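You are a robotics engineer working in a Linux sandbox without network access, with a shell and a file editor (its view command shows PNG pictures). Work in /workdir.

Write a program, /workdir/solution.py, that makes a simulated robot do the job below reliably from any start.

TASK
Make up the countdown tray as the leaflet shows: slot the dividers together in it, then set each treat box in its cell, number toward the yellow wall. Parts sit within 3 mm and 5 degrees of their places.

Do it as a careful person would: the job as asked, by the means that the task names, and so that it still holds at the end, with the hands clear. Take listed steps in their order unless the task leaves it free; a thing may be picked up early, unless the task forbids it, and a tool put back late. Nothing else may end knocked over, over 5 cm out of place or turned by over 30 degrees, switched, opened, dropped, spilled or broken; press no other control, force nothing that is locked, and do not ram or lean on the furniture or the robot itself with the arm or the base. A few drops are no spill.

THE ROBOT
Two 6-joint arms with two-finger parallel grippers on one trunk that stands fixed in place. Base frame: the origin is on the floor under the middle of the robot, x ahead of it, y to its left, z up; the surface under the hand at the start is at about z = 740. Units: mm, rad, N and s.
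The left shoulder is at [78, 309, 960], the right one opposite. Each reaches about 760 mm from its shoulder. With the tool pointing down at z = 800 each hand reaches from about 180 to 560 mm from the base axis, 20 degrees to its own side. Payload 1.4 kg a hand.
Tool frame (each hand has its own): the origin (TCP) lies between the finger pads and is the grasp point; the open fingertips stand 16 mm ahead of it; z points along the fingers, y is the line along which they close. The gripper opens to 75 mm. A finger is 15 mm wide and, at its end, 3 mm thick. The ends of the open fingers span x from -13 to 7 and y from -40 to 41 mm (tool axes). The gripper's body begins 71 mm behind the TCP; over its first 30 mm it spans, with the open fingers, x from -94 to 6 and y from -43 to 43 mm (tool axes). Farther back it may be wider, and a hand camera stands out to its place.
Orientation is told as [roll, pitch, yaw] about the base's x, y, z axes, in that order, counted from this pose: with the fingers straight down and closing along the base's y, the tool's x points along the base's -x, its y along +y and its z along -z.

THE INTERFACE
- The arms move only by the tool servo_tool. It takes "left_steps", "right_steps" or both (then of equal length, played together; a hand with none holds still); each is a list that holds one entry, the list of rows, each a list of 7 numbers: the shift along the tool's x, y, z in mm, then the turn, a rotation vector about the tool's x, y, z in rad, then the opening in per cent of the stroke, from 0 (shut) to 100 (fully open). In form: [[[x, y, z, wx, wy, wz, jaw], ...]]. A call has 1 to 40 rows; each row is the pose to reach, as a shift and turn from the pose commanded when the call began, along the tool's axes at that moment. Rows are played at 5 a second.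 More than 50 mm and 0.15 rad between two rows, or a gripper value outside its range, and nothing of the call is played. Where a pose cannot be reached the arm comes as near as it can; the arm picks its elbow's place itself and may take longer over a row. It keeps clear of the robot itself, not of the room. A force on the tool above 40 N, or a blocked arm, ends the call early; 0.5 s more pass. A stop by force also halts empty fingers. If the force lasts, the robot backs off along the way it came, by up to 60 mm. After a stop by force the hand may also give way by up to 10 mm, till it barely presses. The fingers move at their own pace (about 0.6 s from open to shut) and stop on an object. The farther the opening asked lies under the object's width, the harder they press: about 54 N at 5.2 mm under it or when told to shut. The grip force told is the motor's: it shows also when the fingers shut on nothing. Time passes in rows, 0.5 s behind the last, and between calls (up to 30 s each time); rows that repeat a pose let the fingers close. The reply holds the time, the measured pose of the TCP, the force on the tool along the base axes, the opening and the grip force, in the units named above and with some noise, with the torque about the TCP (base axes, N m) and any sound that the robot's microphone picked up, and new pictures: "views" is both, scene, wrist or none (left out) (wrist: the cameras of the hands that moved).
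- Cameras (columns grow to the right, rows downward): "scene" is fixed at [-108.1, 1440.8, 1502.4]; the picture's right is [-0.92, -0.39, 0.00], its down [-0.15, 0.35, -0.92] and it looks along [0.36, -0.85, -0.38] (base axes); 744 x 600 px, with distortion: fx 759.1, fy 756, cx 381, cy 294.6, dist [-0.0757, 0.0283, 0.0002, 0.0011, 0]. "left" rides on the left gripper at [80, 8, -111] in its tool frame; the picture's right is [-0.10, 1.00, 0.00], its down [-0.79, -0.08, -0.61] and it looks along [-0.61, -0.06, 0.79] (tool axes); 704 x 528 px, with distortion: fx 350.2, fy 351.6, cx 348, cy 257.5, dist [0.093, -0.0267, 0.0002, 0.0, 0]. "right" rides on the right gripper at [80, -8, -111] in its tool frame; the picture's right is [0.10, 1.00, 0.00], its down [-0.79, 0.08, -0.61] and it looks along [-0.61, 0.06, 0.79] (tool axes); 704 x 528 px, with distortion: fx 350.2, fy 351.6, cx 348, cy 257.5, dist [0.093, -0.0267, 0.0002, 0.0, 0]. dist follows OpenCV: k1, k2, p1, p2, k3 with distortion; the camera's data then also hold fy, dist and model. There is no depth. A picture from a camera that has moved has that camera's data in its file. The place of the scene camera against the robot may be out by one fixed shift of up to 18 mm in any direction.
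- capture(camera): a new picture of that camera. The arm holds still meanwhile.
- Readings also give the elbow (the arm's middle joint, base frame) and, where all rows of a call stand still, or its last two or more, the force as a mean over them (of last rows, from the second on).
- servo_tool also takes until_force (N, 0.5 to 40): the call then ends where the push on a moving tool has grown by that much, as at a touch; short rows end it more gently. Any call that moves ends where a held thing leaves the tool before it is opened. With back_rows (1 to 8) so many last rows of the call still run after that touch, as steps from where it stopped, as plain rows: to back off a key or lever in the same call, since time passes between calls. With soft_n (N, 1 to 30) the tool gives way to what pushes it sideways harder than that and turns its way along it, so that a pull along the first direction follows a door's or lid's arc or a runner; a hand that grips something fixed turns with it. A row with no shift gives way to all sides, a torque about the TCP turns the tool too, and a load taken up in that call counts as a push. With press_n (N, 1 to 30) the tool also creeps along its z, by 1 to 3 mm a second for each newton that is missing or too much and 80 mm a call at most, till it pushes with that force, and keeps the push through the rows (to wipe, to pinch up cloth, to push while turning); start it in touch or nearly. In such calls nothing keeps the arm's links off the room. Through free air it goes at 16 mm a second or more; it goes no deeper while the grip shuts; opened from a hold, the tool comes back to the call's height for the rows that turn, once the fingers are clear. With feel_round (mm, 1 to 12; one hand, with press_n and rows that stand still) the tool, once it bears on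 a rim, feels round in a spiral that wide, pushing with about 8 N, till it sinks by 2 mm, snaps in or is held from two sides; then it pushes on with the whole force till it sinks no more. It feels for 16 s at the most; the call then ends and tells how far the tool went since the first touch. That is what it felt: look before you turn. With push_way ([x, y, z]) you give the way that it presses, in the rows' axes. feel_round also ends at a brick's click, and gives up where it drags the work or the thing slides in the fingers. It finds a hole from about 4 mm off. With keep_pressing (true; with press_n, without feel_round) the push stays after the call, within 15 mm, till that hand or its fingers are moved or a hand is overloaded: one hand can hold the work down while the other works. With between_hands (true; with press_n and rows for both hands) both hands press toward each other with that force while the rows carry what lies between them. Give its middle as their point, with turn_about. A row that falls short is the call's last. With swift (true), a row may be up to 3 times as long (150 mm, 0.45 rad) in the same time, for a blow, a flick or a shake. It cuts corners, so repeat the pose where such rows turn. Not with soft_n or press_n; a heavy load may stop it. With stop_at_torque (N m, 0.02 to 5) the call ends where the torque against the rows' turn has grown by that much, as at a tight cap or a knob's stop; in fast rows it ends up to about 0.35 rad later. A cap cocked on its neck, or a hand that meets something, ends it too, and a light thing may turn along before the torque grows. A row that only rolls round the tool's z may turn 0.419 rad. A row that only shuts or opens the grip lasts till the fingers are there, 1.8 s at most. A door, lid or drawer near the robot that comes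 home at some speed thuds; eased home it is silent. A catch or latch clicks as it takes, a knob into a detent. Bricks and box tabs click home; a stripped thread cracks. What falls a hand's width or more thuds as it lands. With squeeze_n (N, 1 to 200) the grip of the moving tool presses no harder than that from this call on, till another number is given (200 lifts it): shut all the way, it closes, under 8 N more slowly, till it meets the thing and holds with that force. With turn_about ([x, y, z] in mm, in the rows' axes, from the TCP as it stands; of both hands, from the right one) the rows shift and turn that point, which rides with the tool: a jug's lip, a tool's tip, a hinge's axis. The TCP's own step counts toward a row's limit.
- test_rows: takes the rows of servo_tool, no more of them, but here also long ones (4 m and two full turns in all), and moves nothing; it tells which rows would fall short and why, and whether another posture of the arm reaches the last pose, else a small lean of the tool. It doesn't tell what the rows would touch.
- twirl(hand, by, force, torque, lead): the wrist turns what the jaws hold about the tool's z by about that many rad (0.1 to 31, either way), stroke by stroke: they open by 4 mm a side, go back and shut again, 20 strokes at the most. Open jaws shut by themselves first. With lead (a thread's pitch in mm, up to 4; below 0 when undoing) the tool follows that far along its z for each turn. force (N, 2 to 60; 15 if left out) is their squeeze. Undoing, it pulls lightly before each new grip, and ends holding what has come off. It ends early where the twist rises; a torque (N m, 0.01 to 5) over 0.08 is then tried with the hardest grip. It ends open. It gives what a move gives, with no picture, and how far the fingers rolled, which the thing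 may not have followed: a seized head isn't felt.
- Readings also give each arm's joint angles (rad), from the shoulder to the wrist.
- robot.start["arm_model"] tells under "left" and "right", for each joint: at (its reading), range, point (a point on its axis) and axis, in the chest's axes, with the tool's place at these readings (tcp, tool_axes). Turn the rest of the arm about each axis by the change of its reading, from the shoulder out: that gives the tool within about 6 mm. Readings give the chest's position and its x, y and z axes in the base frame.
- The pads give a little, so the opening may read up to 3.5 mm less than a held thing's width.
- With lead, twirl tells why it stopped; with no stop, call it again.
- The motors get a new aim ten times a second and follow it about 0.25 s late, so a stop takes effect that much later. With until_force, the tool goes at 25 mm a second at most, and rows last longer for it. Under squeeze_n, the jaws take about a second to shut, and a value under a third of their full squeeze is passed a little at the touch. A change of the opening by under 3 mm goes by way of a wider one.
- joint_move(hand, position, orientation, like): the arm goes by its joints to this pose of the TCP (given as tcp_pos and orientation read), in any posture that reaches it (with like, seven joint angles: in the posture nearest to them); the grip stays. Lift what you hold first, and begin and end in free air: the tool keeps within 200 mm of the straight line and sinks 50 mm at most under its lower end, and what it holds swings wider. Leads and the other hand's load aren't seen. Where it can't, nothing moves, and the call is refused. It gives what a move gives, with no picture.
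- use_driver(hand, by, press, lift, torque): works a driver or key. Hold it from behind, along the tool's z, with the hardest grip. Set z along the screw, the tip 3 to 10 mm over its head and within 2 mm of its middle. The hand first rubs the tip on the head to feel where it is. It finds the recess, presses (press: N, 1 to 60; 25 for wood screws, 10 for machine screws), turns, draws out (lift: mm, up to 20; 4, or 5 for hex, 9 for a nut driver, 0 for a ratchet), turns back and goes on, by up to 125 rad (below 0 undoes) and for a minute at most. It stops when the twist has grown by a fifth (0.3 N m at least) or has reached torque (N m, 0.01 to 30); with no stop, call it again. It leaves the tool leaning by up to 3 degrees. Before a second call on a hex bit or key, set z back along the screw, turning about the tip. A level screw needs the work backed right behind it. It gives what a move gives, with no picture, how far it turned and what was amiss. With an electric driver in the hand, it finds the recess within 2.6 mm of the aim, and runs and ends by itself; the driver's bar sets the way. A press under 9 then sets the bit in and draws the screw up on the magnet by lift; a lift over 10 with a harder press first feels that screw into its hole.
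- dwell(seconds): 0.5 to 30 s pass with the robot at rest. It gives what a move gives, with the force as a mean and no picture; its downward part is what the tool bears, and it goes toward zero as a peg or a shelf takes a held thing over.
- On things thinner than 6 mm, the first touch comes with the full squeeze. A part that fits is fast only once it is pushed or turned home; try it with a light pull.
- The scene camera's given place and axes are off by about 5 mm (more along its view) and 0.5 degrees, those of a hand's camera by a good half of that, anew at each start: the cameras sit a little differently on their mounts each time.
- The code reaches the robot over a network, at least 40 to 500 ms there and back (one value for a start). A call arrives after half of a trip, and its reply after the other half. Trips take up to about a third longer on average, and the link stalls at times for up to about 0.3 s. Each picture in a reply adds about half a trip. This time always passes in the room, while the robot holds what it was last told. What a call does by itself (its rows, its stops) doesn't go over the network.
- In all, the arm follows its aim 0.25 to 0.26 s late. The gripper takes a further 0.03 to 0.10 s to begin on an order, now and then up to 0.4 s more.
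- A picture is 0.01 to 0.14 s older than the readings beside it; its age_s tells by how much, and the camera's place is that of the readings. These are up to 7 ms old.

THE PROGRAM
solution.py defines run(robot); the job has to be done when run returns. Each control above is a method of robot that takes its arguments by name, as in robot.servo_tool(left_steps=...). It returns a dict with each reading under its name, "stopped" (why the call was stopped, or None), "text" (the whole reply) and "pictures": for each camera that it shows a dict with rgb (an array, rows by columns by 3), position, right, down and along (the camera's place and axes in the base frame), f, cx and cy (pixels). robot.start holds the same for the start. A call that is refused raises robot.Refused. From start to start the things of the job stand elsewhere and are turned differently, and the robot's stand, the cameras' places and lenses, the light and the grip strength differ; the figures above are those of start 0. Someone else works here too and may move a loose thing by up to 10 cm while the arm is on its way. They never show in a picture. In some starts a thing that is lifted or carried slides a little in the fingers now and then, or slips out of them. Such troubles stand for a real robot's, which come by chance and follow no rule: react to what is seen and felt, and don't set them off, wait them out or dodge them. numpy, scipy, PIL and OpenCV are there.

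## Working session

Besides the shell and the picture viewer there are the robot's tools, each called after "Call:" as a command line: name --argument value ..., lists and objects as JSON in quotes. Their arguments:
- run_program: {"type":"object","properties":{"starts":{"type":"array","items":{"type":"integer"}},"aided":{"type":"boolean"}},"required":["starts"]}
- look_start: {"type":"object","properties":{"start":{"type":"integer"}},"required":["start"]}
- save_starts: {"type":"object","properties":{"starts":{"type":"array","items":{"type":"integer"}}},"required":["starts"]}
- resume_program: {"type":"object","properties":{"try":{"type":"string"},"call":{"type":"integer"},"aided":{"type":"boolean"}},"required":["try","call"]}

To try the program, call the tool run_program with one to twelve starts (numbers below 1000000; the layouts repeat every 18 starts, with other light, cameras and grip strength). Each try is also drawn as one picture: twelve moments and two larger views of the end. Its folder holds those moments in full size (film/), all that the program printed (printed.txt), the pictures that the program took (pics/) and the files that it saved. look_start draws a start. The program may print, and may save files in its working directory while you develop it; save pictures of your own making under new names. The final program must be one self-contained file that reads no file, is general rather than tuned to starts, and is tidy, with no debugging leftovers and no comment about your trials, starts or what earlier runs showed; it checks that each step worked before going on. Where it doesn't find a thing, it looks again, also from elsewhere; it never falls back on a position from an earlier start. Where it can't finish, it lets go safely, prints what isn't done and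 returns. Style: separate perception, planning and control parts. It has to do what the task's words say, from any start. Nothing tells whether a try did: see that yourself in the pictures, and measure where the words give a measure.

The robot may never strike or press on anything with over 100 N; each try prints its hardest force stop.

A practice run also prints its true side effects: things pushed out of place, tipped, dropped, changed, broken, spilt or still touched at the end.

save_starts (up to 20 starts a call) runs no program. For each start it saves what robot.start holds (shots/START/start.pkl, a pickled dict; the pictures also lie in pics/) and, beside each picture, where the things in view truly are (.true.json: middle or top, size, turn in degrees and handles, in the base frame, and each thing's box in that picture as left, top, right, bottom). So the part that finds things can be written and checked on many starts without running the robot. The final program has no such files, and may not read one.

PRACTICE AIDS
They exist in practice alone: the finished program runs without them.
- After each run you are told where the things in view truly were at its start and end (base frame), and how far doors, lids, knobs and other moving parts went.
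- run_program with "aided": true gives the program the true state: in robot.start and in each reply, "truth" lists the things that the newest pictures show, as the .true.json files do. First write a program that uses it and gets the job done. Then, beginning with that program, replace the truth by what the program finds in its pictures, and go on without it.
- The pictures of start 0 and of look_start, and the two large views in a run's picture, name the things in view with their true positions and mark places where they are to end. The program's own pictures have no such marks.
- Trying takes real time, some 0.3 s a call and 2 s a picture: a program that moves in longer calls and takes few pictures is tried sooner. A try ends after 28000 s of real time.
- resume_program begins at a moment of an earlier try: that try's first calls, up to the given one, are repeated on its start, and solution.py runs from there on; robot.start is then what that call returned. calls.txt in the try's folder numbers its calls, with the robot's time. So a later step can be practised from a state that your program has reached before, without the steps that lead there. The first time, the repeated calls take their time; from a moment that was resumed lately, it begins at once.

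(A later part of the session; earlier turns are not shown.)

View /tmp/a146.png

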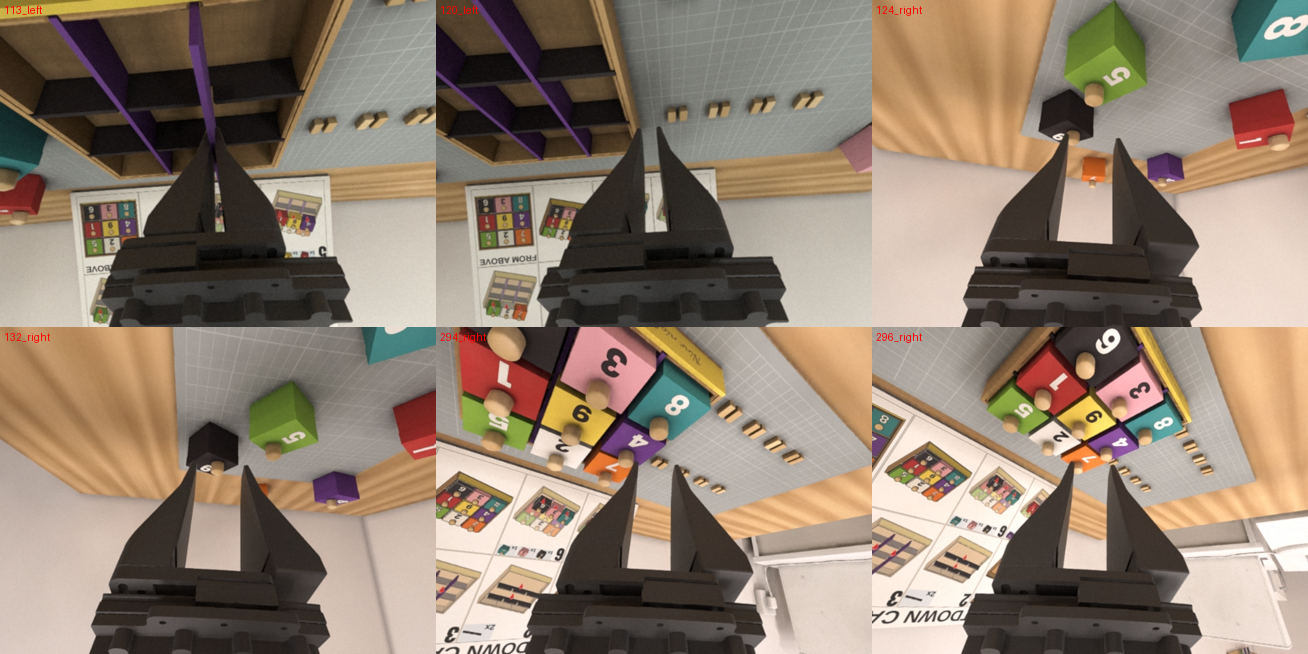

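View /tmp/a145.png

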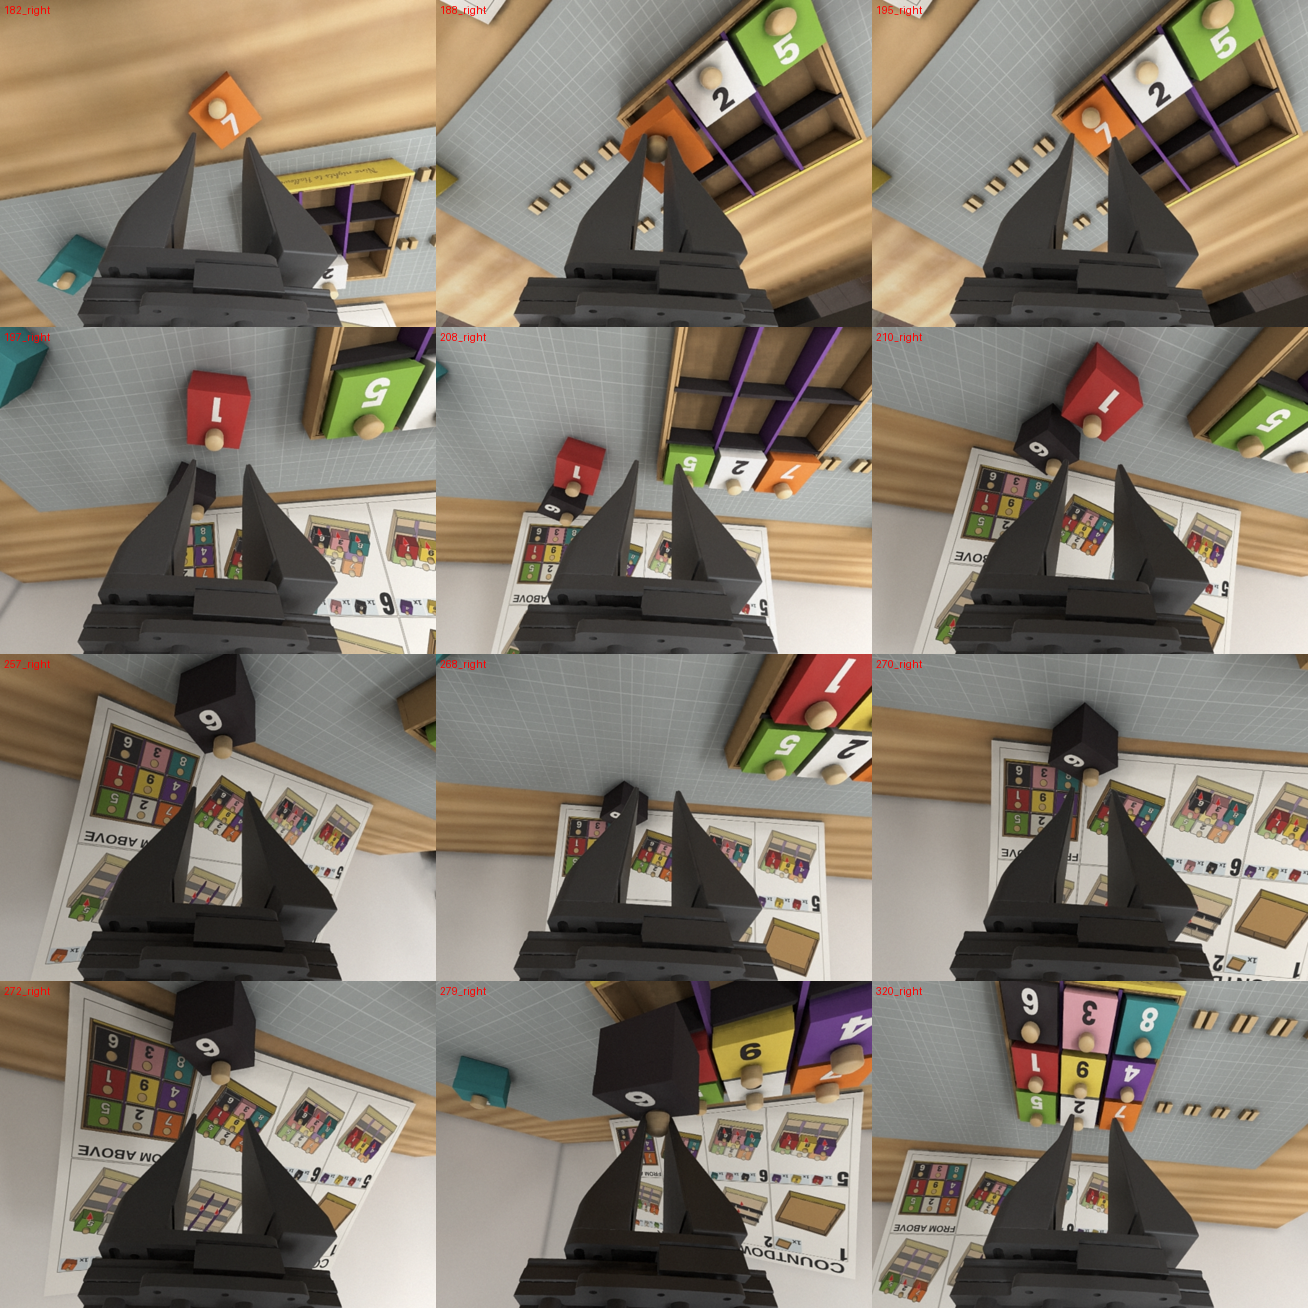

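```bash
cd /workdir && cat > /tmp/meas.py <<'E'
import numpy as np
# (tray start, dividers b,p,b,p, boxes orange white green purple yellow red teal pink black) from the run reports
R={
138:((480,45),[(506,46),(480,19),(454,46),(480,72)],[(534,100),(534,45),(533,-7),(479,98),(480,46),(479,-7),(427,99),(428,46),(426,-8)]),
139:((530,45),[(556,46),(530,19),(503,45),(529,72)],[(582,99),(581,46),(582,-8),(530,99),(530,44),(529,-8),(477,99),(476,45),(475,-8)]),
140:((480,-55),[(508,-56),(481,-83),(455,-56),(481,-30)],[(534,-5),(534,-58),(535,-110),(481,-4),(482,-58),(482,-110),(427,-4),(428,-59),(426,-111)]),
141:((480,95),[(507,97),(481,70),(454,96),(480,123)],[(533,150),(534,97),(534,43),(480,150),(481,96),(480,43),(426,149),(429,95),(428,43)]),
142:((530,95),[(556,95),(530,68),(503,95),(529,121)],[(581,149),(583,96),(583,42),(530,148),(530,94),(529,42),(477,147),(477,94),(476,41)]),
143:((480,45),[(506,46),(480,19),(453,45),(479,72)],[(532,98),(533,46),(533,-6),(479,98),(481,46),(479,-7),(426,99),(427,46),(426,-7)]),
144:((530,45),[(559,45),(532,19),(506,46),(532,72)],[(586,98),(586,45),(586,-9),(532,99),(534,46),(532,-8),(480,99),(480,46),(480,-8)]),
145:((480,-155),[(506,-156),(479,-182),(453,-156),(480,-129)],[(532,-102),(532,-156),(531,-209),(479,-103),(481,-157),(479,-207),(426,-101),(427,-156),(425,-208)]),
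146:((530,-5),[None,(533,-33),(507,-6),None],[(586,47),(587,-8),(587,-60),(535,46),(534,-8),(533,-59),(480,46),(481,-6),(479,-59)]),
147:((480,-55),[(508,-56),(481,-82),(454,-55),(481,-29)],[(535,-3),(534,-55),(533,-108),(480,-3),(481,-56),(482,-109),(428,-3),(428,-56),(427,-108)]),
148:((480,-55),[(507,-55),(481,-82),(454,-55),(481,-28)],[(533,-2),(533,-55),(533,-108),(480,-2),(479,-53),(481,-108),(427,-2),(428,-54),(427,-109)]),
149:((530,145),[(559,147),(532,121),(506,147),(532,174)],[(587,199),(586,147),(586,95),(532,201),(532,148),(534,94),(479,200),(480,147),(479,96)]),
}
D=[(26.5,0),(0,-26.5),(-26.5,0),(0,26.5)]
B=[(i*53,j*53) for i in (1,0,-1) for j in (1,0,-1)]
for s,(t,d,b) in R.items():
    c=np.mean([np.subtract(p,q) for p,q in zip(d,D) if p],0)
    e=np.array(b)-B
    print(s,'tray shift',np.round(c-t,1),'worst box vs tray %.1f'%np.linalg.norm(e-c,axis=1).max(),'vs start place %.1f'%np.linalg.norm(e-t,axis=1).max())
E
python /tmp/meas.py
```

```text
138 tray shift [0.  0.8] worst box vs tray 1.6 vs start place 2.2
139 tray shift [-0.5  0.5] worst box vs tray 1.6 vs start place 2.2
140 tray shift [ 1.2 -1.2] worst box vs tray 2.9 vs start place 4.1
141 tray shift [0.5 1.5] worst box vs tray 2.1 vs start place 2.2
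142 tray shift [-0.5 -0.2] worst box vs tray 2.0 vs start place 2.2
143 tray shift [-0.5  0.5] worst box vs tray 1.6 vs start place 2.0
144 tray shift [2.2 0.5] worst box vs tray 1.8 vs start place 4.1
145 tray shift [-0.5 -0.8] worst box vs tray 2.0 vs start place 2.2
146 tray shift [ 3.2 -1.2] worst box vs tray 1.9 vs start place 5.4
147 tray shift [ 1.  -0.5] worst box vs tray 1.1 vs start place 2.2
148 tray shift [0.8 0. ] worst box vs tray 2.7 vs start place 2.2
149 tray shift [2.2 2.2] worst box vs tray 2.2 vs start place 4.5
```

View /workdir/start0/pics/000_scene.png

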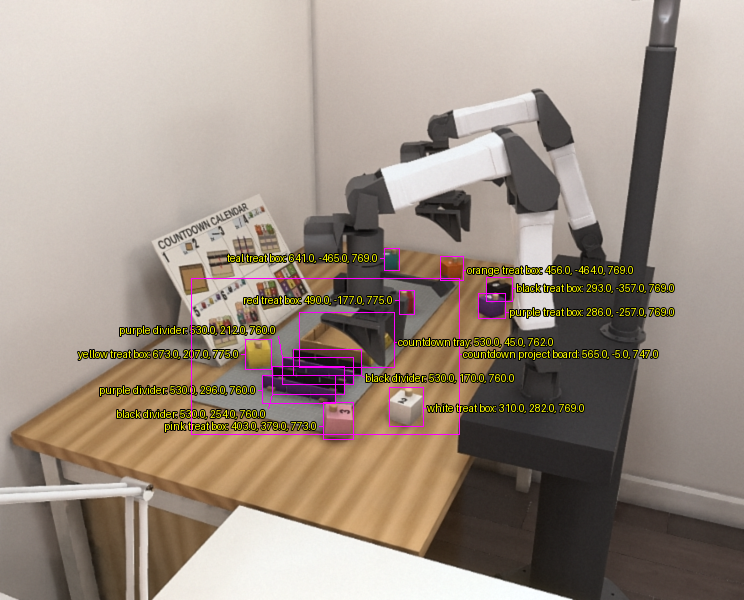

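```bash
cd /workdir && wc -l src/*.py && cat src/p7_work.py
```

```text
   136 src/p1_geometry.py
    46 src/p2_job.py
   131 src/p3_arm.py
   328 src/p4_see.py
   472 src/p4_things.py
   338 src/p5_plan.py
   192 src/p6_control.py
   317 src/p7_work.py
   305 src/p8_task.py
  2265 total
# ---- Both arms at the table ---------------------------------------------------------------------------

def far_lookout(azimuth):
    return np.array([azimuth, 0.3, 1.25, 1.33, math.pi / 2, 0])


def near_lookout(azimuth):
    return np.array([azimuth, -0.15, 1.75, 1.48, math.pi / 2, 0])


PARK = near_lookout(-0.7)
TRAY_LOOKOUTS = [far_lookout(0.35), far_lookout(0.55), near_lookout(0.5), far_lookout(0.1)]
SEARCH_LOOKOUTS = [far_lookout(0.7), far_lookout(0.15), far_lookout(-0.25), far_lookout(-0.75),
                   near_lookout(-1.0), near_lookout(-0.3), near_lookout(0.3), near_lookout(0.85)]
SLOT_TRIES = 5


class Worker:
    """Looks, gets about, takes and lets go, with one arm at a time while the other is parked."""

    def __init__(self, robot):
        self.robot, self.scene = robot, Scene()
        self.arms = {hand: Arm(robot, hand) for hand in ("right", "left")}
        self.models = {hand: arm.model for hand, arm in self.arms.items()}
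        self.arm = None                              # the arm at work
        self.load = None                             # the part in its fingers

    def look(self, in_touch=False):
        """Take a picture, and follow the tray in it."""
        view = self.arm.locate(self.arm.capture(), self.scene.tray, in_touch)
        fit = follow_tray(view, self.scene.tray, self.scene.seated_dividers())
        if view.on_board and fit.inliers >= 60:
            if np.linalg.norm((view.camera @ fit.pose - self.scene.tray)[:2, 3]) > 3: say("TRAY JUMP", (view.camera @ fit.pose)[:2, 3], fit.inliers)  # DEV
            self.scene.tray = flat(view.camera @ fit.pose)
        view.tray_edges = fit.inliers
        dbg("   look", view.on_board, view.fit.inliers, "tray", fit.inliers, len(fit.errors), self.scene.tray[:2, 3], "%.2f" % (heading(self.scene.tray) / DEG))  # DEV
        return view

    def get_bearings(self, arm):
        """Learn an arm's camera and its place against the board."""
        arm.anchor()
        for lookout in TRAY_LOOKOUTS:
            arm.follow([lookout])
            view = arm.capture()
            arm.cast = view.cast = guess_cast(view, arm.pose @ arm.model.mount)
            if lookout is TRAY_LOOKOUTS[0]:
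                arm.learn_mount(View(self.robot.start["pictures"][arm.hand], arm.cast))
            arm.learn_mount(view)
            if arm.learn_board(view):
                self.scene.base = arm.model.root @ step_pose(arm.model.state[ArmModel.ROOT]) @ inverse(arm_root(arm.hand))
                return arm.locate(view, self.scene.tray)
        raise Setback(f"the {arm.hand} camera does not find the mat and the tray")

    def survey(self):
        """Look over the whole table with both hands and note where the parts are."""
        views = []
        for arm in self.arms.values():
            views.append(self.get_bearings(arm))
            self.arm = arm
            for lookout in (far_lookout(-0.4), near_lookout(0.1), PARK):
                arm.follow([clear_of_walls(arm.model, lookout)])
                views.append(self.look())
            self.arm = None
        self.note_rack(views)
        for part in self.scene.boxes:
            fit = max(filter(None, (find_box(view, part.colour) for view in views)), key=box_fit_quality, default=None)
            part.pose = None if fit is None else fit.place
            dbg(part.name, fit and (part.pose[:3, 3], round(heading(part.pose) / DEG - 90), round(lean(part.pose) / DEG), "%.2f" % fit.knob_lead))  # DEV

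    def note_rack(self, views):
        """Give each divider that is not placed yet the first free place of the rack that shows its colour."""
        loose = [part for part in self.scene.dividers if not part.seated]
        for part, y in itertools.product(loose, RACK):
            free = all(other.pose is None or abs(y - other.pose[1, 3]) > 10 for other in loose)
            if part.pose is None and free and any(divider_shows(view, shift(y=y), part.colour) for view in views):
                part.pose = shift(y=y)

    def close_views(self, point, distance, axis=(0, 0, 0)):
        """Pictures of a point from up to three sides."""
        for hand, pose in plan_lookouts(self.scene, self.models, point, distance, axis)[:3]:
            self.use(hand)
            self.travel(pose)
            yield self.look()

    def search_views(self, around):
        """Pictures in which to seek a thing: of the place where it was, of the whole table, and of the strip behind the tray."""
        behind_tray = apply(self.scene.tray, (140, 0, 20))
        yield from self.close_views(behind_tray if around is None else around, 260)
        for hand in sorted(self.arms, key=lambda hand: self.arms[hand] is not self.arm):
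            for lookout in SEARCH_LOOKOUTS:
                self.use(hand)
                self.travel_to_posture(lookout)
                yield self.look()
        if around is not None:
            yield from self.close_views(behind_tray, 260)

    def white_boxes(self, tray):
        """Poses of the white boxes that are in the fingers or in the tray, if that has this pose."""
        return [self.arm.pose @ box.held if box is self.load else tray @ box.place
                for box in self.scene.boxes if box.colour == "white" and (box.seated or box is self.load)]

    def seek_tray(self):
        """Look for the tray from above; tells whether it was found."""
        say("SEEK TRAY")  # DEV
        for lookout in TRAY_LOOKOUTS:
            self.travel_to_posture(lookout)
            view = self.look()
            fit = find_tray(view, self.scene.tray, self.scene.seated_dividers(), self.white_boxes)
            if view.on_board and fit.inliers >= 120:
                self.scene.tray = flat(view.camera @ fit.pose)
                return True
        return False

    def use(self, hand):
        """Set this arm to work, and park the other."""
        if self.arm is not self.arms[hand]:
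            self.park()
        self.arm = self.arms[hand]
        return self.arm

    def park(self):
        if self.arm is not None:
            self.travel_to_posture(PARK)
            self.arm = None

    def travel(self, goal, exact=False):
        """Go to a tool pose on a way that is clear for the hand and its load."""
        arm, load = self.arm, self.load
        balls = hand_balls(arm.hand, max(arm.gap, arm.opening))
        if load is not None:
            balls = np.vstack([balls, part_balls(load)])
        route = plan_route(arm.model, arm.pose, goal, balls, self.scene.blocks(load))
        if route is None:
            raise Setback("there is no clear way")
        arm.follow(route, exact=exact)

    def travel_to_posture(self, joints):
        self.travel(self.arm.model.tool(clear_of_walls(self.arm.model, joints)))

    def reaches(self, pose):
        """Whether the arm can bring its load, as it lies in the fingers, into this pose."""
        return joint_margin(self.arm.model.joints_for(pose @ inverse(self.load.held))) > 0

    def see_load(self):
        """Take a picture, and note from it how the load lies in the fingers."""
        part, view = self.load, self.look()
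        part.held = fit_held(view, self.arm.model.mount, part.gripped, part)
        change = pose_step(inverse(PADS) @ part.held @ inverse(part.gripped) @ PADS) * [1, 1, 1, 57, 57, 57]  # DEV
        (say if np.abs(change * [1, 1, 1, 0.5, 0.5, 0.5]).max() > 3 else dbg)("   held", change)  # DEV
        return view

    def hover(self, place):
        """Hold the load at a place over the tray, and see anew where the tray is and how the load is held."""
        part, just_found = self.load, False
        for _ in range(3):
            goal = self.scene.tray @ place @ inverse(part.held)
            if np.linalg.norm((goal - self.arm.pose)[:3, 3]) > 15:
                self.travel(goal, exact=True)
            view = self.see_load()
            if just_found or view.tray_edges >= 15 and not tray_is_gone(view, self.scene.tray, self.white_boxes):
                return
            just_found = self.seek_tray()
        raise Setback("the tray does not show")

    def holds(self, part):
        return self.arm.opening == 0 and part.grip.gaps[0] < self.arm.gap < part.grip.gaps[1]

    def close_on(self, part, grip, held):
        """Shut the fingers on a part that has the pose `held` in the tool frame."""
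        part.grip = grip
        self.arm.grip(0, squeeze_n=grip.squeeze)
        dbg("   gap", self.arm.gap)  # DEV
        if not self.holds(part):
            raise Setback("the fingers did not close on it")
        self.load, part.held, part.gripped = part, held, held

    def foot(self, pose):
        """The middle of the load's underside, in the frame of this pose."""
        return (inverse(pose) @ self.arm.pose @ self.load.held)[:3, 3]

    def lift(self, height):
        """Raise the load gently until its lowest corner is this high over the mat."""
        lowest = apply(self.arm.pose, part_balls(self.load)[:, :3])[:, 2].min()
        self.arm.glide(shift(z=max(0, height - lowest)) @ self.arm.pose, speed=28)

    def let_go(self, opening):
        self.load = None
        self.arm.grip(opening)
        self.arm.go(shift(z=30) @ self.arm.pose if opening < 15 else backed_off(self.arm.pose), speed=80)

    def set_down(self, pose):
        """Set the load on the table or in the rack."""
        def tool_at(height):
            return shift(z=height) @ pose @ inverse(part.held if self.reaches(pose) else part.gripped)

        part = self.load
        self.travel(tool_at(24), exact=part.shape is DIVIDER)
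        self.see_load()
        for _ in range(SLOT_TRIES if part.shape is DIVIDER else 0):
            if Slotting(self, pose).succeeds():
                say("   in rack", self.foot(pose))  # DEV
                break
            say("   missed rack")  # DEV
            self.lift(RACK_HEIGHT + 12)
            self.see_load()
        else:
            self.arm.glide(tool_at(18), tool_at(-2.5), speed=20)
        dbg("   set down", self.foot(pose))  # DEV
        part.pose = pose
        self.let_go(part.grip.opening if part.shape is BOX else part.grip.release)

    def free_hand(self):
        """After a setback: put back what the hand still holds, or note where it was lost, and draw back."""
        part, arm = self.load, self.arm
        if arm is None:
            return
        if part is not None:
            arm.grip(0)
        if part is not None and self.holds(part):
            if self.scene.in_tray(arm.pose @ part.held, 60):
                self.lift(TRAY[1][2] + 8)
            for pose in self.scene.spare_places(part):
                with contextlib.suppress(Setback):
                    self.set_down(pose)
                if self.load is None or not self.holds(part):
                    break
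            else:
                raise Setback(f"there is no place to put down the {part.name}")
        if arm.opening == 0:
            if part is not None:
                part.lose((arm.pose @ part.held)[:3, 3] * (1, 1, 0))
            self.let_go(min(arm.gap + ON_KNOB.release, OPEN))


# ---- Slotting a divider ------------------------------------------------------------------------------

def to_and_fro(width):
    return (width, -width, 0) if width else (0,)


class Slotting:
    """One try at bringing the held divider to its seat, in the tray's grooves or in the rack.

    The near end is dipped in first, then the far end is lowered. In touch the arm gives way more than its readings
    show, so pictures tell where the ends are, and the aim is put right by them.
    """

    def __init__(self, worker, seat):
        self.worker, self.arm, self.held, self.seat = worker, worker.arm, worker.load.held, seat
        self.in_tray = worker.scene.in_tray(seat)
        self.rim = RIM if self.in_tray else RACK_HEIGHT
        self.aim = np.zeros(3)                       # corrections: lengthwise, sideways and of the swing

    def tool_at(self, lengthwise, height, tilt, sideways=0.0, swing=0.0):
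        lengthwise, sideways, swing = self.aim + (lengthwise, sideways, swing)
        return self.seat @ tilted_divider(lengthwise, sideways, height, tilt, swing) @ inverse(self.held)

    def feet(self, tool):
        return apply(inverse(self.seat) @ tool @ self.held, DIVIDER_FEET)

    def ends_down(self):
        dbg("      feet", self.feet(self.arm.pose).ravel())  # DEV
        return self.feet(self.arm.pose)[:, 2] < self.rim - 3

    def seen_feet(self):
        scene = self.worker.scene
        place = inverse(scene.tray) @ self.seat
        view = self.worker.look(in_touch=True)
        self.seat = scene.tray @ place if self.in_tray else self.seat
        dbg("      seen", self.feet(view.camera @ inverse(self.arm.model.mount)).ravel(), self.aim * (1, 1, 57))  # DEV
        return self.feet(view.camera @ inverse(self.arm.model.mount))

    def correct_aim(self):
        """Put the aim right by a picture; tells whether the near corner is down between its guides."""
        near, far = self.seen_feet()
        caught = near[2] < self.rim - 3 and (near[0] < LINER[0][0] - 0.9 or not self.in_tray)
        self.aim[0] = np.clip(self.aim[0] + (1 if caught else 0.3) * (DIVIDER[0][0] - near[0]), -2, 1)
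        self.aim[1] -= np.clip(near[1], -2, 2)
        self.aim[2] -= caught * np.clip(far[1] - near[1], -3, 3) / (2 * DIVIDER[1][0])
        return caught

    def near_end_enters(self):
        low = self.rim - 8
        for width in (0, 1.2, 1.5, 2.5):
            dbg("     near", width)  # DEV
            if not self.ends_down()[0]:
                self.arm.glide(self.tool_at(0.5, self.rim + 3, DIVIDER_TILT), self.tool_at(0.5, low, DIVIDER_TILT))
            if self.ends_down()[0]:
                self.arm.glide(*(self.tool_at(-1, low, 0.9 * DIVIDER_TILT, aside) for aside in to_and_fro(width)), speed=5)
            if self.correct_aim():
                return True
        return False

    def far_end_enters(self):
        raised = (-1, self.rim - 8, 0.9 * DIVIDER_TILT)
        lowered = (-1, self.rim - 10, 1.6 * DEG) if self.in_tray else (-1, 0, 0)
        for width in np.array([0, 0.6, 0.6, 1.2]) * DEG:
            dbg("     far", width / DEG)  # DEV
            self.arm.glide(self.tool_at(*raised), self.tool_at(*lowered), speed=10)
            if not self.ends_down()[1]:
                if not self.correct_aim():
                    return False
                self.arm.glide(*(self.tool_at(*lowered, swing=angle) for angle in to_and_fro(width)), speed=3)
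            if self.ends_down()[1]:
                return True
        return False

    def succeeds(self):
        self.arm.settle(self.tool_at(0.5, self.rim + 4, DIVIDER_TILT), apply(self.held, DIVIDER_FEET), 0.9)
        if not (self.near_end_enters() and self.far_end_enters()):
            return False
        self.aim /= 2
        self.arm.glide(self.tool_at(0, -2.5, 0))
        dbg("      home", self.feet(self.arm.pose).ravel())  # DEV
        return self.feet(self.arm.pose)[:, 2].max() < 10
```

```bash
cd /workdir && cat src/p2_job.py src/p6_control.py
```

```text
# ======================================================================================
# The job: shapes and colours of the things, and the leaflet's steps
# ======================================================================================

MAT_HEIGHT = 746.0                                   # of the mat's top, in the robot's base frame
TABLE = -6.0
MAT = ((-115.0, -450.0, TABLE), (185.0, 350.0, 0.0))
TABLE_TOP = ((-375.0, -675.0, -100.0), (425.0, 575.0, TABLE))
LEAFLET = ((190.0, -330.0, TABLE), (425.0, 250.0, 270.0))          # the room that it takes up ...
SHEET_POSE, SHEET = shift(210, 0, TABLE) @ turn(y=35 * DEG), ((0, -330, 0), (60, 250, 330))      # ... and its slanted sheet
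GRID_PITCH = 10.0
RACK = (125.0, 167.0, 209.0, 251.0)                  # y of the places in the mat's divider rack
RACK_HEIGHT = 8.0

# Each thing's own frame has its origin in the middle of its underside; a box's number lies toward -x.
TRAY = ((-84.5, -84.5, 0.0), (84.5, 84.5, 32.0))
LINER = ((-78.0, -78.0, 4.0), (78.0, 78.0, 31.0))                  # the room inside the tray
TRAY_FLOOR = 4.0
RIM = TRAY[1][2] - TRAY_FLOOR                        # height of the tray's rim over a seated part's underside
CELL_PITCH = 53.0
DIVIDER = ((-80.5, -1.5, 0.0), (80.5, 1.5, 28.0))
DIVIDER_FEET = np.array([(DIVIDER[0][0], 0, 0), (DIVIDER[1][0], 0, 0)])
DIVIDER_BEVEL = 1.6                                  # of its lower corners
BOX = ((-23.5, -23.5, 0.0), (23.5, 23.5, 42.5))
KNOB_X, KNOB_RADIUS, KNOB_TOP = 11.5, 7.0, 57.5
KNOB = ((KNOB_X - KNOB_RADIUS, -KNOB_RADIUS, BOX[1][2]), (KNOB_X + KNOB_RADIUS, KNOB_RADIUS, KNOB_TOP))


def cell(row, column):
    return shift(row * CELL_PITCH, column * CELL_PITCH, TRAY_FLOOR)


DIVIDER_STEPS = [("black", cell(0.5, 0) @ turn(z=90 * DEG)), ("black", cell(-0.5, 0) @ turn(z=90 * DEG)),
                 ("purple", cell(0, -0.5)), ("purple", cell(0, 0.5))]
BOX_STEPS = {"green": cell(1, -1), "white": cell(1, 0), "orange": cell(1, 1),
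             "red": cell(0, -1), "yellow": cell(0, 0), "purple": cell(0, 1),
             "black": cell(-1, -1), "pink": cell(-1, 0), "teal": cell(-1, 1)}

# Shares of red and green in per cent, and the range of lightness, all counted from the grey of the mat.
COLOURS = [("black", 36.3, 31.5, 0.08, 0.45), ("purple", 35.4, 21.4, 0.2, 0.9), ("green", 35.8, 45.6, 0.25, 1.0),
           ("orange", 57.0, 30.0, 0.35, 1.1), ("orange", 52.5, 30.5, 0.7, 1.1), ("red", 61.0, 20.0, 0.25, 0.85),
           ("pink", 41.5, 28.6, 0.45, 1.1), ("pink", 39.6, 29.3, 1.0, 1.5), ("teal", 20.0, 39.7, 0.25, 0.95),
           ("white", 35.8, 33.1, 0.8, 1.5), ("white", 34.0, 33.2, 1.35, 2.0),
           ("yellow", 46.5, 38.2, 0.45, 1.3), ("yellow", 43.5, 38.2, 0.8, 1.5), ("yellow", 40.6, 38.2, 1.0, 1.7),
           ("wood", 41.8, 33.9, 0.5, 1.5), ("wood", 46.0, 33.0, 0.25, 0.8), ("grey", 33.3, 33.3, 0.4, 1.15)]

# ======================================================================================
# Control: moving one arm and looking through its camera
# ======================================================================================

DITHER = (0.016, -0.014, 0.012, -0.010, 0.008, -0.006, 0.004, -0.002)      # a fading shake that undoes the joints' friction
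DITHER_SHARES = np.array([0.8, 1.0, -1.0, 1.0, 0.6, 0.6])
GLIDE_DITHER = 0.012


class Setback(Exception):
    """A step did not work out; it may be tried again."""


class DeadEnd(Setback):
    """A step that is not worth trying again as things stand."""


def read_tool(reply, hand):
    """The tool's pose in the base frame, as the motors tell it."""
    roll, pitch, yaw = reply[hand + "_orientation"]
    return shift(*reply[hand + "_tcp_pos"]) @ turn(z=yaw) @ turn(y=pitch) @ turn(x=roll) @ frame(DOWN)


def read_camera(picture):
    return frame(squared_up(np.array([picture["right"], picture["down"], picture["along"]], float).T), picture["position"])


class Arm:
    """One arm: plays paths, keeps its model up to date and takes pictures."""

    def __init__(self, robot, hand):
        self.robot, self.hand, self.opening = robot, hand, OPEN
        self.cast = np.full(3, 1 / 3)                # the camera's colour cast
        self.droop = np.zeros(6)                     # how far the joints come to rest short of their command
        self._read(robot.start)
        self.command = self.joints
        self.read_mount = inverse(read_tool(robot.start, hand)) @ read_camera(robot.start["pictures"][hand])
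        axes = [[-0.097 * SIDE[hand], -0.787, -0.609], [0.995, -0.077 * SIDE[hand], -0.06 * SIDE[hand]], [0, -0.612, 0.791]]
        self.model = ArmModel(hand, frame(squared_up(axes), (80, 8 * SIDE[hand], -111.5)))
        self.mount_covariance = adjoint(self.model.mount) @ spread((3, 3, 4), 0.3) @ adjoint(self.model.mount).T

    def _read(self, reply):
        self.joints = backward(self.hand, inverse(arm_root(self.hand)) @ read_tool(reply, self.hand))
        self.gap = reply[self.hand + "_finger_gap"]

    def _arrive(self, reply, centred=False):
        before = self.joints
        self._read(reply)
        self.model.moved(before, self.joints, centred)

    @property
    def pose(self):
        """Where the tool truly is."""
        return self.model.tool(self.joints)

    def anchor(self):
        """Command the present pose outright, so that later rows count from a known pose."""
        self.command = within_range(self.joints)
        pose = arm_root(self.hand) @ forward(self.hand, self.command)
        axes = pose[:3, :3] @ DOWN
        orientation = [math.atan2(axes[2, 1], axes[2, 2]), -math.asin(axes[2, 0]), math.atan2(axes[1, 0], axes[0, 0])]
        try:
            self._arrive(self.robot.joint_move(hand=self.hand, position=pose[:3, 3].tolist(), orientation=orientation,
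                                               like=np.insert(self.command, 2, 0.0).tolist()))
        except self.robot.Refused as refusal:
            print("The", self.hand, "arm refused to hold its pose:", refusal)

    def play(self, path, centred=False, **options):
        """Play a path of joint commands, one to a row."""
        path = [within_range(joints) for joints in path]
        while path:
            part, path = path[:40], path[40:]
            back = inverse(forward(self.hand, self.command))
            rows = [[*pose_step(back @ forward(self.hand, joints)).tolist(), 100 * self.opening / OPEN] for joints in part]
            try:
                reply = self.robot.servo_tool(**{self.hand + "_steps": [rows]}, **options)
            except self.robot.Refused as refusal:
                raise Setback(f"a move was refused: {refusal}") from None
            self._arrive(reply, centred)
            self.command = part[-1]
            if reply["stopped"] or "out of reach" in reply["text"] or np.abs(self.joints - self.command).max() > 0.15:
                self.anchor()
                raise Setback(f"the {self.hand} arm stopped short: {reply['stopped'] or 'pose not reached'}")

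    def rows_through(self, waypoints, speed):
        """Joint commands that lead through these joint readings at no more than this speed."""
        path = [self.command]
        for joints in waypoints:
            start, way = path[-1], within_range(joints + self.droop) - path[-1]
            fine = [forward(self.hand, start + way * share) for share in np.linspace(0, 1, 5)]
            steps = np.array([pose_step(inverse(a) @ b) for a, b in zip(fine, fine[1:])])
            count = math.ceil(4 * max(np.linalg.norm(steps[:, :3], axis=1).max() / (speed / 5),
                                      np.linalg.norm(steps[:, 3:], axis=1).max() / 0.135, 0.01))
            path += [start + way * (row + 1) / count for row in range(count)]
        return path[1:]

    def follow(self, waypoints, speed=220.0, exact=False):
        """Move through joint readings. An exact move ends with a dither and learns the droop."""
        path = self.rows_through(waypoints, speed)
        self.play(path + [path[-1] + swing * DITHER_SHARES for swing in DITHER + (0,) if exact], exact)
        if exact:
            self.droop = np.clip(self.droop + 0.2 * (within_range(waypoints[-1]) - self.joints), -0.025, 0.025)

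    def go(self, *poses, speed=220.0, exact=False):
        self.follow([self.model.joints_for(pose) for pose in poses], speed, exact)

    def miss(self, pose, points):
        """How far these points of the tool frame lie from where the pose would put them; height counts less."""
        return float(np.linalg.norm((apply(self.pose, points) - apply(pose, points)) * (1, 1, 0.3), axis=1).max())

    def settle(self, pose, points, tolerance):
        """Bring these points of the tool frame close to where the pose puts them."""
        for _ in range(3):
            self.go(pose, speed=80, exact=True)
            dbg("      settle %.2f" % self.miss(pose, points), (self.pose - pose)[:3, 3], self.droop * 1000)  # DEV
            if self.miss(pose, points) < tolerance:
                break

    def glide(self, *poses, speed=12.0):
        """Move slowly through these poses, with a dither all the way: the tool keeps to its line and presses softly."""
        path = self.rows_through([self.model.joints_for(pose) for pose in poses], speed)
        swings = [GLIDE_DITHER * (-1) ** (len(path) - row) for row in range(len(path))] + [*DITHER[2:], 0]
        self.play([path[min(row, len(path) - 1)] + swing * DITHER_SHARES for row, swing in enumerate(swings)], True)

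    def approach(self, pose, speed, tolerance=1.2):
        """Glide to a pose, and make up for what the tool falls short of it."""
        aim = pose
        for _ in range(3):
            self.glide(aim, speed=speed)
            error = (self.pose - pose)[:3, 3]
            dbg("      approach", error)  # DEV
            if np.linalg.norm(error) < tolerance:
                break
            aim = shift(*np.clip(-0.6 * error, -3, 3)) @ aim

    def grip(self, opening, **options):
        """Open or shut the fingers, and wait till they are at rest."""
        self.opening = opening
        for _ in range(4):
            before = self.gap
            self.play([self.command], **options)
            if abs(self.gap - before) < 0.5 or options.get("squeeze_n", 200) == 200:
                break

    def capture(self):
        """Take a picture and bring the readings up to its moment; take another if the arm was not at rest yet."""
        for _ in range(3):
            picture = self.robot.capture(camera=self.hand)["pictures"][self.hand]
            before = self.pose
            self.joints = backward(self.hand, inverse(arm_root(self.hand)) @ read_camera(picture) @ inverse(self.read_mount))
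            if np.linalg.norm((self.pose - before)[:3, 3]) < 3:
                break
        return View(picture, self.cast)

    def learn_mount(self, view):
        """Find the camera's place on the hand from the open fingers in a picture."""
        fit = fit_fingers(view, self.hand, self.gap, self.model.mount, self.mount_covariance + spread(0.3, 0.02))
        if fit.inliers >= 35:
            self.model.mount, self.mount_covariance = inverse(fit.pose), fit.covariance
        dbg("mount", fit.inliers)  # DEV

    def learn_board(self, view):
        """Look for the board in a picture and place the arm by it. False if it does not show."""
        camera = self.pose @ self.model.mount
        fit = find_board(view, camera)
        if fit is not None:
            self.model.root = inverse(flat(camera @ fit.pose)) @ self.model.root
            self._observe(fit)
        return fit is not None

    def _observe(self, fit):
        covariance = np.linalg.inv(fit.information + np.linalg.inv(spread(100, 30)))
        self.model.observe(self.joints, inverse(fit.pose), adjoint(fit.pose) @ covariance @ adjoint(fit.pose).T)

    def locate(self, view, tray, in_touch=False):
        """Find the camera's pose and the colours for a picture just taken. The model learns from it unless the arm is in touch."""
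        view.hidden = hand_mask(view, self.hand, self.gap, self.model.mount, 3)
        camera, covariance = self.model.camera(self.joints)
        fit = fit_board(view, camera, covariance, tray)
        if not board_fit_is_good(fit):
            fit = fit_board(view, camera, 16 * covariance, tray)
        view.on_board = board_fit_is_good(fit)
        if view.on_board and not in_touch:
            self._observe(fit)
        view.camera = inverse(fit.pose) if view.on_board and in_touch else self.pose @ self.model.mount
        grey = mat_grey(fit) if view.on_board else None
        self.cast = self.cast if grey is None else 0.6 * self.cast + 0.4 * grey / grey.sum()
        view.palette = Palette(0.97 * view.level * self.cast if grey is None else grey)
        view.fit = fit  # DEV
        return view
```

```bash
cd /workdir && cat src/p8_task.py
```

```text
# ======================================================================================
# The task
# ======================================================================================

CELL_TRIALS = ((0, 0), (0, 0), (0, 0), (-2, 0), (2, 0), (0, 2), (0, -2))
MISSES_BEFORE_DOUBT = 2                              # then the tray is sought anew from above
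DETOUR_COST = 2.0
ATTEMPTS, ATTEMPTS_ALIKE = 7, 4                      # for one part: in all, and with the same setback


# ---- Dividers ---------------------------------------------------------------------------------

def search_divider(worker, part):
    for view in worker.search_views(part.lost_at):
        worker.note_rack([view])
        if part.pose is not None:
            return
    raise DeadEnd("it is not to be seen")


def take_divider(worker, part, grasp):
    """Lift a divider out of the rack, or out of grooves in which it does not sit right."""
    def sighted(covariance):
        view = worker.look()
        fit = fit_divider(view, inverse(view.camera) @ part.pose, covariance, part.colour)
        dbg("   rack", fit.inliers, len(fit.errors), (view.camera @ fit.pose)[:3, 3])  # DEV
        return view, fit

    arm = worker.arm
    arm.opening = ON_DIVIDER.opening
    worker.travel(shift(z=35) @ part.pose @ grasp, exact=True)
    view, fit = sighted(spread((2, 1, 0.3), (1, 0.2, 0.5)))
    if fit.inliers < 25:
        part.lose(part.pose[:3, 3])
        raise Setback("it is not where it was seen")
    part.pose = shift(z=part.pose[2, 3]) @ flat(view.camera @ fit.pose)
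    arm.approach(part.pose @ grasp, 25, 2.0)
    worker.close_on(part, ON_DIVIDER, inverse(grasp))
    part.held = part.gripped = arm.model.mount @ sighted(spread((1, 0.7, 0.2), (1, 0.2, 0.7)))[1].pose
    dbg("   gripped", pose_step(grasp @ part.held) * [1, 1, 1, 57, 57, 57])  # DEV
    worker.lift(TRAY[1][2] + 8 if worker.scene.in_tray(part.pose) else 18)


def slot_divider(worker, place):
    """Slot the held divider into the tray; if it misses its grooves, lift it and aim anew."""
    for misses in range(SLOT_TRIES):
        if misses == MISSES_BEFORE_DOUBT:
            worker.seek_tray()
        worker.hover(place @ tilted_divider(0.5, 0, RIM + 10, DIVIDER_TILT))
        if not worker.reaches(worker.scene.tray @ place):
            raise Setback("it has turned too far in the fingers")
        if Slotting(worker, worker.scene.tray @ place).succeeds():
            return
        say("   missed")  # DEV
        worker.lift(TRAY[1][2] + 6)
    raise Setback("it does not enter its grooves")


def check_divider(worker, part, place):
    """See from the side whether a divider has gone all the way down."""
    seat = worker.scene.tray @ place
    for pose in plan_side_views(worker.scene, worker.arm.model, worker.arm.pose, seat):
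        worker.travel(pose)
        view = worker.look()
        if view.on_board:
            break
    fit = fit_seated_divider(view, worker.scene.tray @ place, part.colour)
    say("   divider", fit.inliers, len(fit.errors), apply(inverse(worker.scene.tray @ place) @ fit.place, DIVIDER_FEET).ravel())  # DEV
    if fit.inliers < 25:
        part.lose(seat[:3, 3])
        raise Setback("it does not show in its grooves")
    part.pose, part.seated = fit.place, worker.scene.sits_right(part, fit.place)
    if not part.seated:
        raise Setback("it stands proud of its grooves")


def place_divider(worker, part):
    if part.pose is None:
        search_divider(worker, part)
    move = plan_divider(worker.scene, worker.models, part)
    if move is None:
        raise Setback("it is out of reach")
    dbg("  plan", move.hand, "%.1f" % move.cost, "pitch", round(math.asin(-move.grasp[2, 0]) / DEG))  # DEV
    place = part.place @ turn(z=move.flip)
    worker.use(move.hand)
    take_divider(worker, part, move.grasp)
    slot_divider(worker, place)
    part.pose = worker.scene.tray @ place
    worker.let_go(ON_DIVIDER.release)
    check_divider(worker, part, place)


# ---- Treat boxes ---------------------------------------------------------------------------------

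def credit(fit):
    """For choosing among fits of a box; one that was free to lie in any way has it easier."""
    return fit.support - 0.12 * fit.fallen


def spot_box(scene, view, part, hints=()):
    """The best fit of a box anywhere in a picture, or None: it may sit in a free cell, stand on the table, or have fallen."""
    in_cells = [fit_seated_box(view, scene.tray @ other.place, part.colour) for other in scene.boxes if not other.seated]
    fits = [fit for fit in in_cells if seated_fit_is_good(fit) and fit.knob > 0.1]
    fits += [fit for fit in [find_box(view, part.colour)] if fit and not scene.in_tray(fit.place, 18)]
    fits += filter(None, [find_fallen_box(view, part.colour, scene.tray, hints)])
    dbg("   spot", [(round(fit.support, 2), fit.fallen, fit.place[:3, 3].round()) for fit in fits])  # DEV
    return max(fits, key=credit, default=None)


def study_box(worker, part, pose):
    """Look at the ends of a box that seems to have fallen to this pose, till it is plain how it lies; gives a fit or None."""
    say("STUDY", pose[:3, 3], pose[:3, 2])  # DEV
    sightings, agreed = [pose], []
    for view in worker.close_views((pose @ MIDDLE)[:3, 3], 220, pose[:3, 2]):
        fit = spot_box(worker.scene, view, part, sightings)
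        if fit is None:
            continue
        if fit.fallen: say("   study", (fit.place @ MIDDLE)[:3, 3], fit.place[:3, 2], fit.sure, fit.inliers, fit.rival, np.array(fit.lid))  # DEV
        agrees = any(np.linalg.norm(((fit.place - other) @ MIDDLE)[:3, 3]) < 12 for other in sightings)
        if not fit.fallen or agrees and fit.sure:
            return fit
        sightings.append(fit.place)
        agreed += [fit] if agrees else []
    return max(agreed, key=lambda fit: fit.support, default=None)


def search_box(worker, part):
    say("SEARCH", part.name, part.lost_at)  # DEV
    for view in worker.search_views(part.lost_at):
        fit = spot_box(worker.scene, view, part)
        if fit is not None and fit.fallen:
            fit = study_box(worker, part, fit.place)
        if fit is not None:
            part.pose, part.lost_at, part.seated = fit.place, None, worker.scene.sits_right(part, fit.place)
            say("   found", part.pose[:3, 3], part.pose[:3, 2], part.seated)  # DEV
            return
    raise DeadEnd("it is not to be seen")


def sight_box(scene, view, part):
    """Fit a box in a picture from close by; if it is not plainly as it was seen before, seek it in the whole picture."""
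    if stands(part.pose):
        fit = refit_box(view, part.pose, part.colour)
        dbg("   box shown %.2f sup %.2f col %.2f knob %.2f lead %.2f" % (fit.shown, fit.support, fit.colour, fit.knob, fit.knob_lead), pose_step(inverse(part.pose) @ fit.place) * [1, 1, 1, 57, 57, 57])  # DEV
        good = box_fit_is_good(fit)
    else:
        fit = refit_fallen_box(view, part.pose, part.colour)
        dbg("   fallen shown %.2f sup %.2f col %.2f" % (fit.shown, fit.support, fit.colour), pose_step(inverse(part.pose) @ fit.place) * [1, 1, 1, 57, 57, 57])  # DEV
        good = fallen_fit_is_good(fit, scene.tray)
    if good and fit.support > 0.9:
        return fit
    other = spot_box(scene, view, part, [part.pose])
    if good and (other is None or credit(other) < credit(fit) + 0.15):
        return fit
    return None if other is None or other.fallen else other


def reach_box(worker, part, detour_cost):
    """Bring the better hand close to a box, and see it from there; gives the move."""
    scene = worker.scene
    for _ in range(5):
        move = plan_box(scene, worker.models, part, detour_cost)
        if lean(part.pose) > 25 * DEG:
            move = cheapest([move, plan_righting(scene, worker.models, part)])
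        if move is None:
            part.lost_at = part.pose[:3, 3]
            raise Setback("it is out of reach")
        (dbg if stands(part.pose) else say)("  plan", move.hand, move.grip.opening, "%.1f" % move.cost, "pitch", round(math.asin(-move.grasp[2, 0]) / DEG), move.goal is not None and move.goal[:3, 2:].T.ravel())  # DEV
        worker.use(move.hand).opening = move.grip.opening
        worker.travel(backed_off(part.pose @ move.grasp))
        fit = sight_box(scene, worker.look(), part)
        if fit is None:
            part.lose(part.pose[:3, 3])
            raise Setback("it is not where it was seen")
        change, part.pose = pose_step(inverse(part.pose) @ fit.place), fit.place
        if np.linalg.norm(change[:3]) < 10 and np.linalg.norm(change[3:]) < 9 * DEG:
            return move
        say("MOVED", part.name, change * [1, 1, 1, 57, 57, 57])  # DEV
    raise Setback("it does not stay where it was seen")


def take_box(worker, part, move):
    arm = worker.arm
    arm.approach(part.pose @ move.grasp, 45)
    held = inverse(arm.pose) @ part.pose
    held[1, 3] -= (held @ move.grasp)[1, 3]          # the closing fingers centre the box
    worker.close_on(part, move.grip, held)
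    if worker.scene.in_tray(part.pose, 40):
        worker.lift(TRAY_FLOOR + BOX[1][2] + 7)


def seat_box(worker, part):
    """Lower a box into its cell; if it lands on an edge, lift it and aim anew."""
    def tool_at(height, offset=(0, 0)):
        return worker.scene.tray @ part.place @ shift(*offset, height) @ inverse(part.held)

    def height():
        dbg("      box", pose_step(inverse(worker.scene.tray @ part.place) @ arm.pose @ part.held) * [1, 1, 1, 57, 57, 57])  # DEV
        return worker.foot(worker.scene.tray @ part.place)[2]

    arm = worker.arm
    for misses, offset in enumerate(CELL_TRIALS):
        if misses == MISSES_BEFORE_DOUBT:
            worker.seek_tray()
        worker.hover(part.place @ shift(z=BOX[1][2] + 9))
        if not worker.reaches(worker.scene.tray @ part.place):
            raise Setback("it has turned too far in the fingers")
        arm.glide(tool_at(RIM + 8, offset), tool_at(RIM - 7, offset), speed=20)
        if height() < RIM - 3.5:
            arm.glide(tool_at(-1.5), speed=25)
            if height() < 8:
                arm.approach(tool_at(0.5), 12, 1.3)
                return
        say("   missed")  # DEV
        if misses >= MISSES_BEFORE_DOUBT and height() > RIM + 8:
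            raise DeadEnd("something lies in its cell")
        worker.lift(TRAY_FLOOR + BOX[1][2] + 7)
    raise Setback("it does not enter its cell")


def check_box(worker, view, part):
    """Note whether a picture shows a box right in its cell; if not, it has to be sought."""
    seat = worker.scene.tray @ part.place
    fit = fit_seated_box(view, seat, part.colour)
    part.seated = seated_fit_is_good(fit) and worker.scene.sits_right(part, fit.place)
    (dbg if part.seated else say)("   seated", part.colour, "shown %.2f sup %.2f col %.2f knob %.2f" % (fit.shown, fit.support, fit.colour, fit.knob), pose_step(inverse(seat) @ fit.place) * [1, 1, 1, 57, 57, 57])  # DEV
    part.lose(seat[:3, 3])


def place_box(worker, part):
    """Take a box to its cell; if it has to be stood up or taken anew on the way, set it down on a free place."""
    if part.pose is None or part.lost_at is not None:
        search_box(worker, part)
    if not part.seated and worker.scene.blocked(part):
        raise DeadEnd("another box lies in its way")
    detour_cost = DETOUR_COST
    for _ in range(0 if part.seated else 6):
        move = reach_box(worker, part, detour_cost)
        take_box(worker, part, move)
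        if move.goal is None:
            seat_box(worker, part)
            part.pose = worker.scene.tray @ part.place
            worker.let_go(ON_KNOB.release)
            check_box(worker, worker.look(), part)
            return
        detour_cost *= 2 if stands(part.pose) else 1
        worker.set_down(move.goal)


# ---- The whole job ---------------------------------------------------------------------------------

def persist(worker, step, part):
    """Try a step for a part until it sits in its place; tells whether it does."""
    reasons = collections.Counter()
    for _ in range(ATTEMPTS):
        say(part.name)  # DEV
        try:
            worker.free_hand()
            step(worker, part)
        except Setback as setback:
            print(f"The {part.name}: {setback}.")
            say("SETBACK", setback)  # DEV
            worker.scene.failures += [worker.arm.pose] if worker.arm else []
            reasons[str(setback)] += 1
            if isinstance(setback, DeadEnd) or reasons[str(setback)] == ATTEMPTS_ALIKE:
                break
        if part.seated:
            break
    return part.seated


def inspect(worker):
    """Look over the whole tray once more."""
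    view = next(worker.search_views(apply(worker.scene.tray, (0, 0, BOX[1][2]))))
    for part in worker.scene.boxes:
        if part.seated:
            check_box(worker, view, part)


def make_up_tray(worker):
    scene = worker.scene
    worker.survey()
    for part in scene.boxes:
        if part.pose is None:
            with contextlib.suppress(Setback):
                search_box(worker, part)
    if all(persist(worker, place_divider, part) for part in scene.dividers):
        for last_round in (False, True):
            for part in scene.boxes:
                if not part.seated:
                    persist(worker, place_box, part)
            if not last_round:
                worker.free_hand()
                inspect(worker)


def run(robot):
    worker = Worker(robot)
    for step in (make_up_tray, Worker.free_hand, Worker.park):
        try:
            step(worker)
        except Setback as setback:
            print(f"Stopped: {setback}.")
    left = [part.name for part in worker.scene.dividers + worker.scene.boxes if not part.seated]
    print("Not in place: " + ", ".join(left) + "." if left else "The tray is made up.")
```

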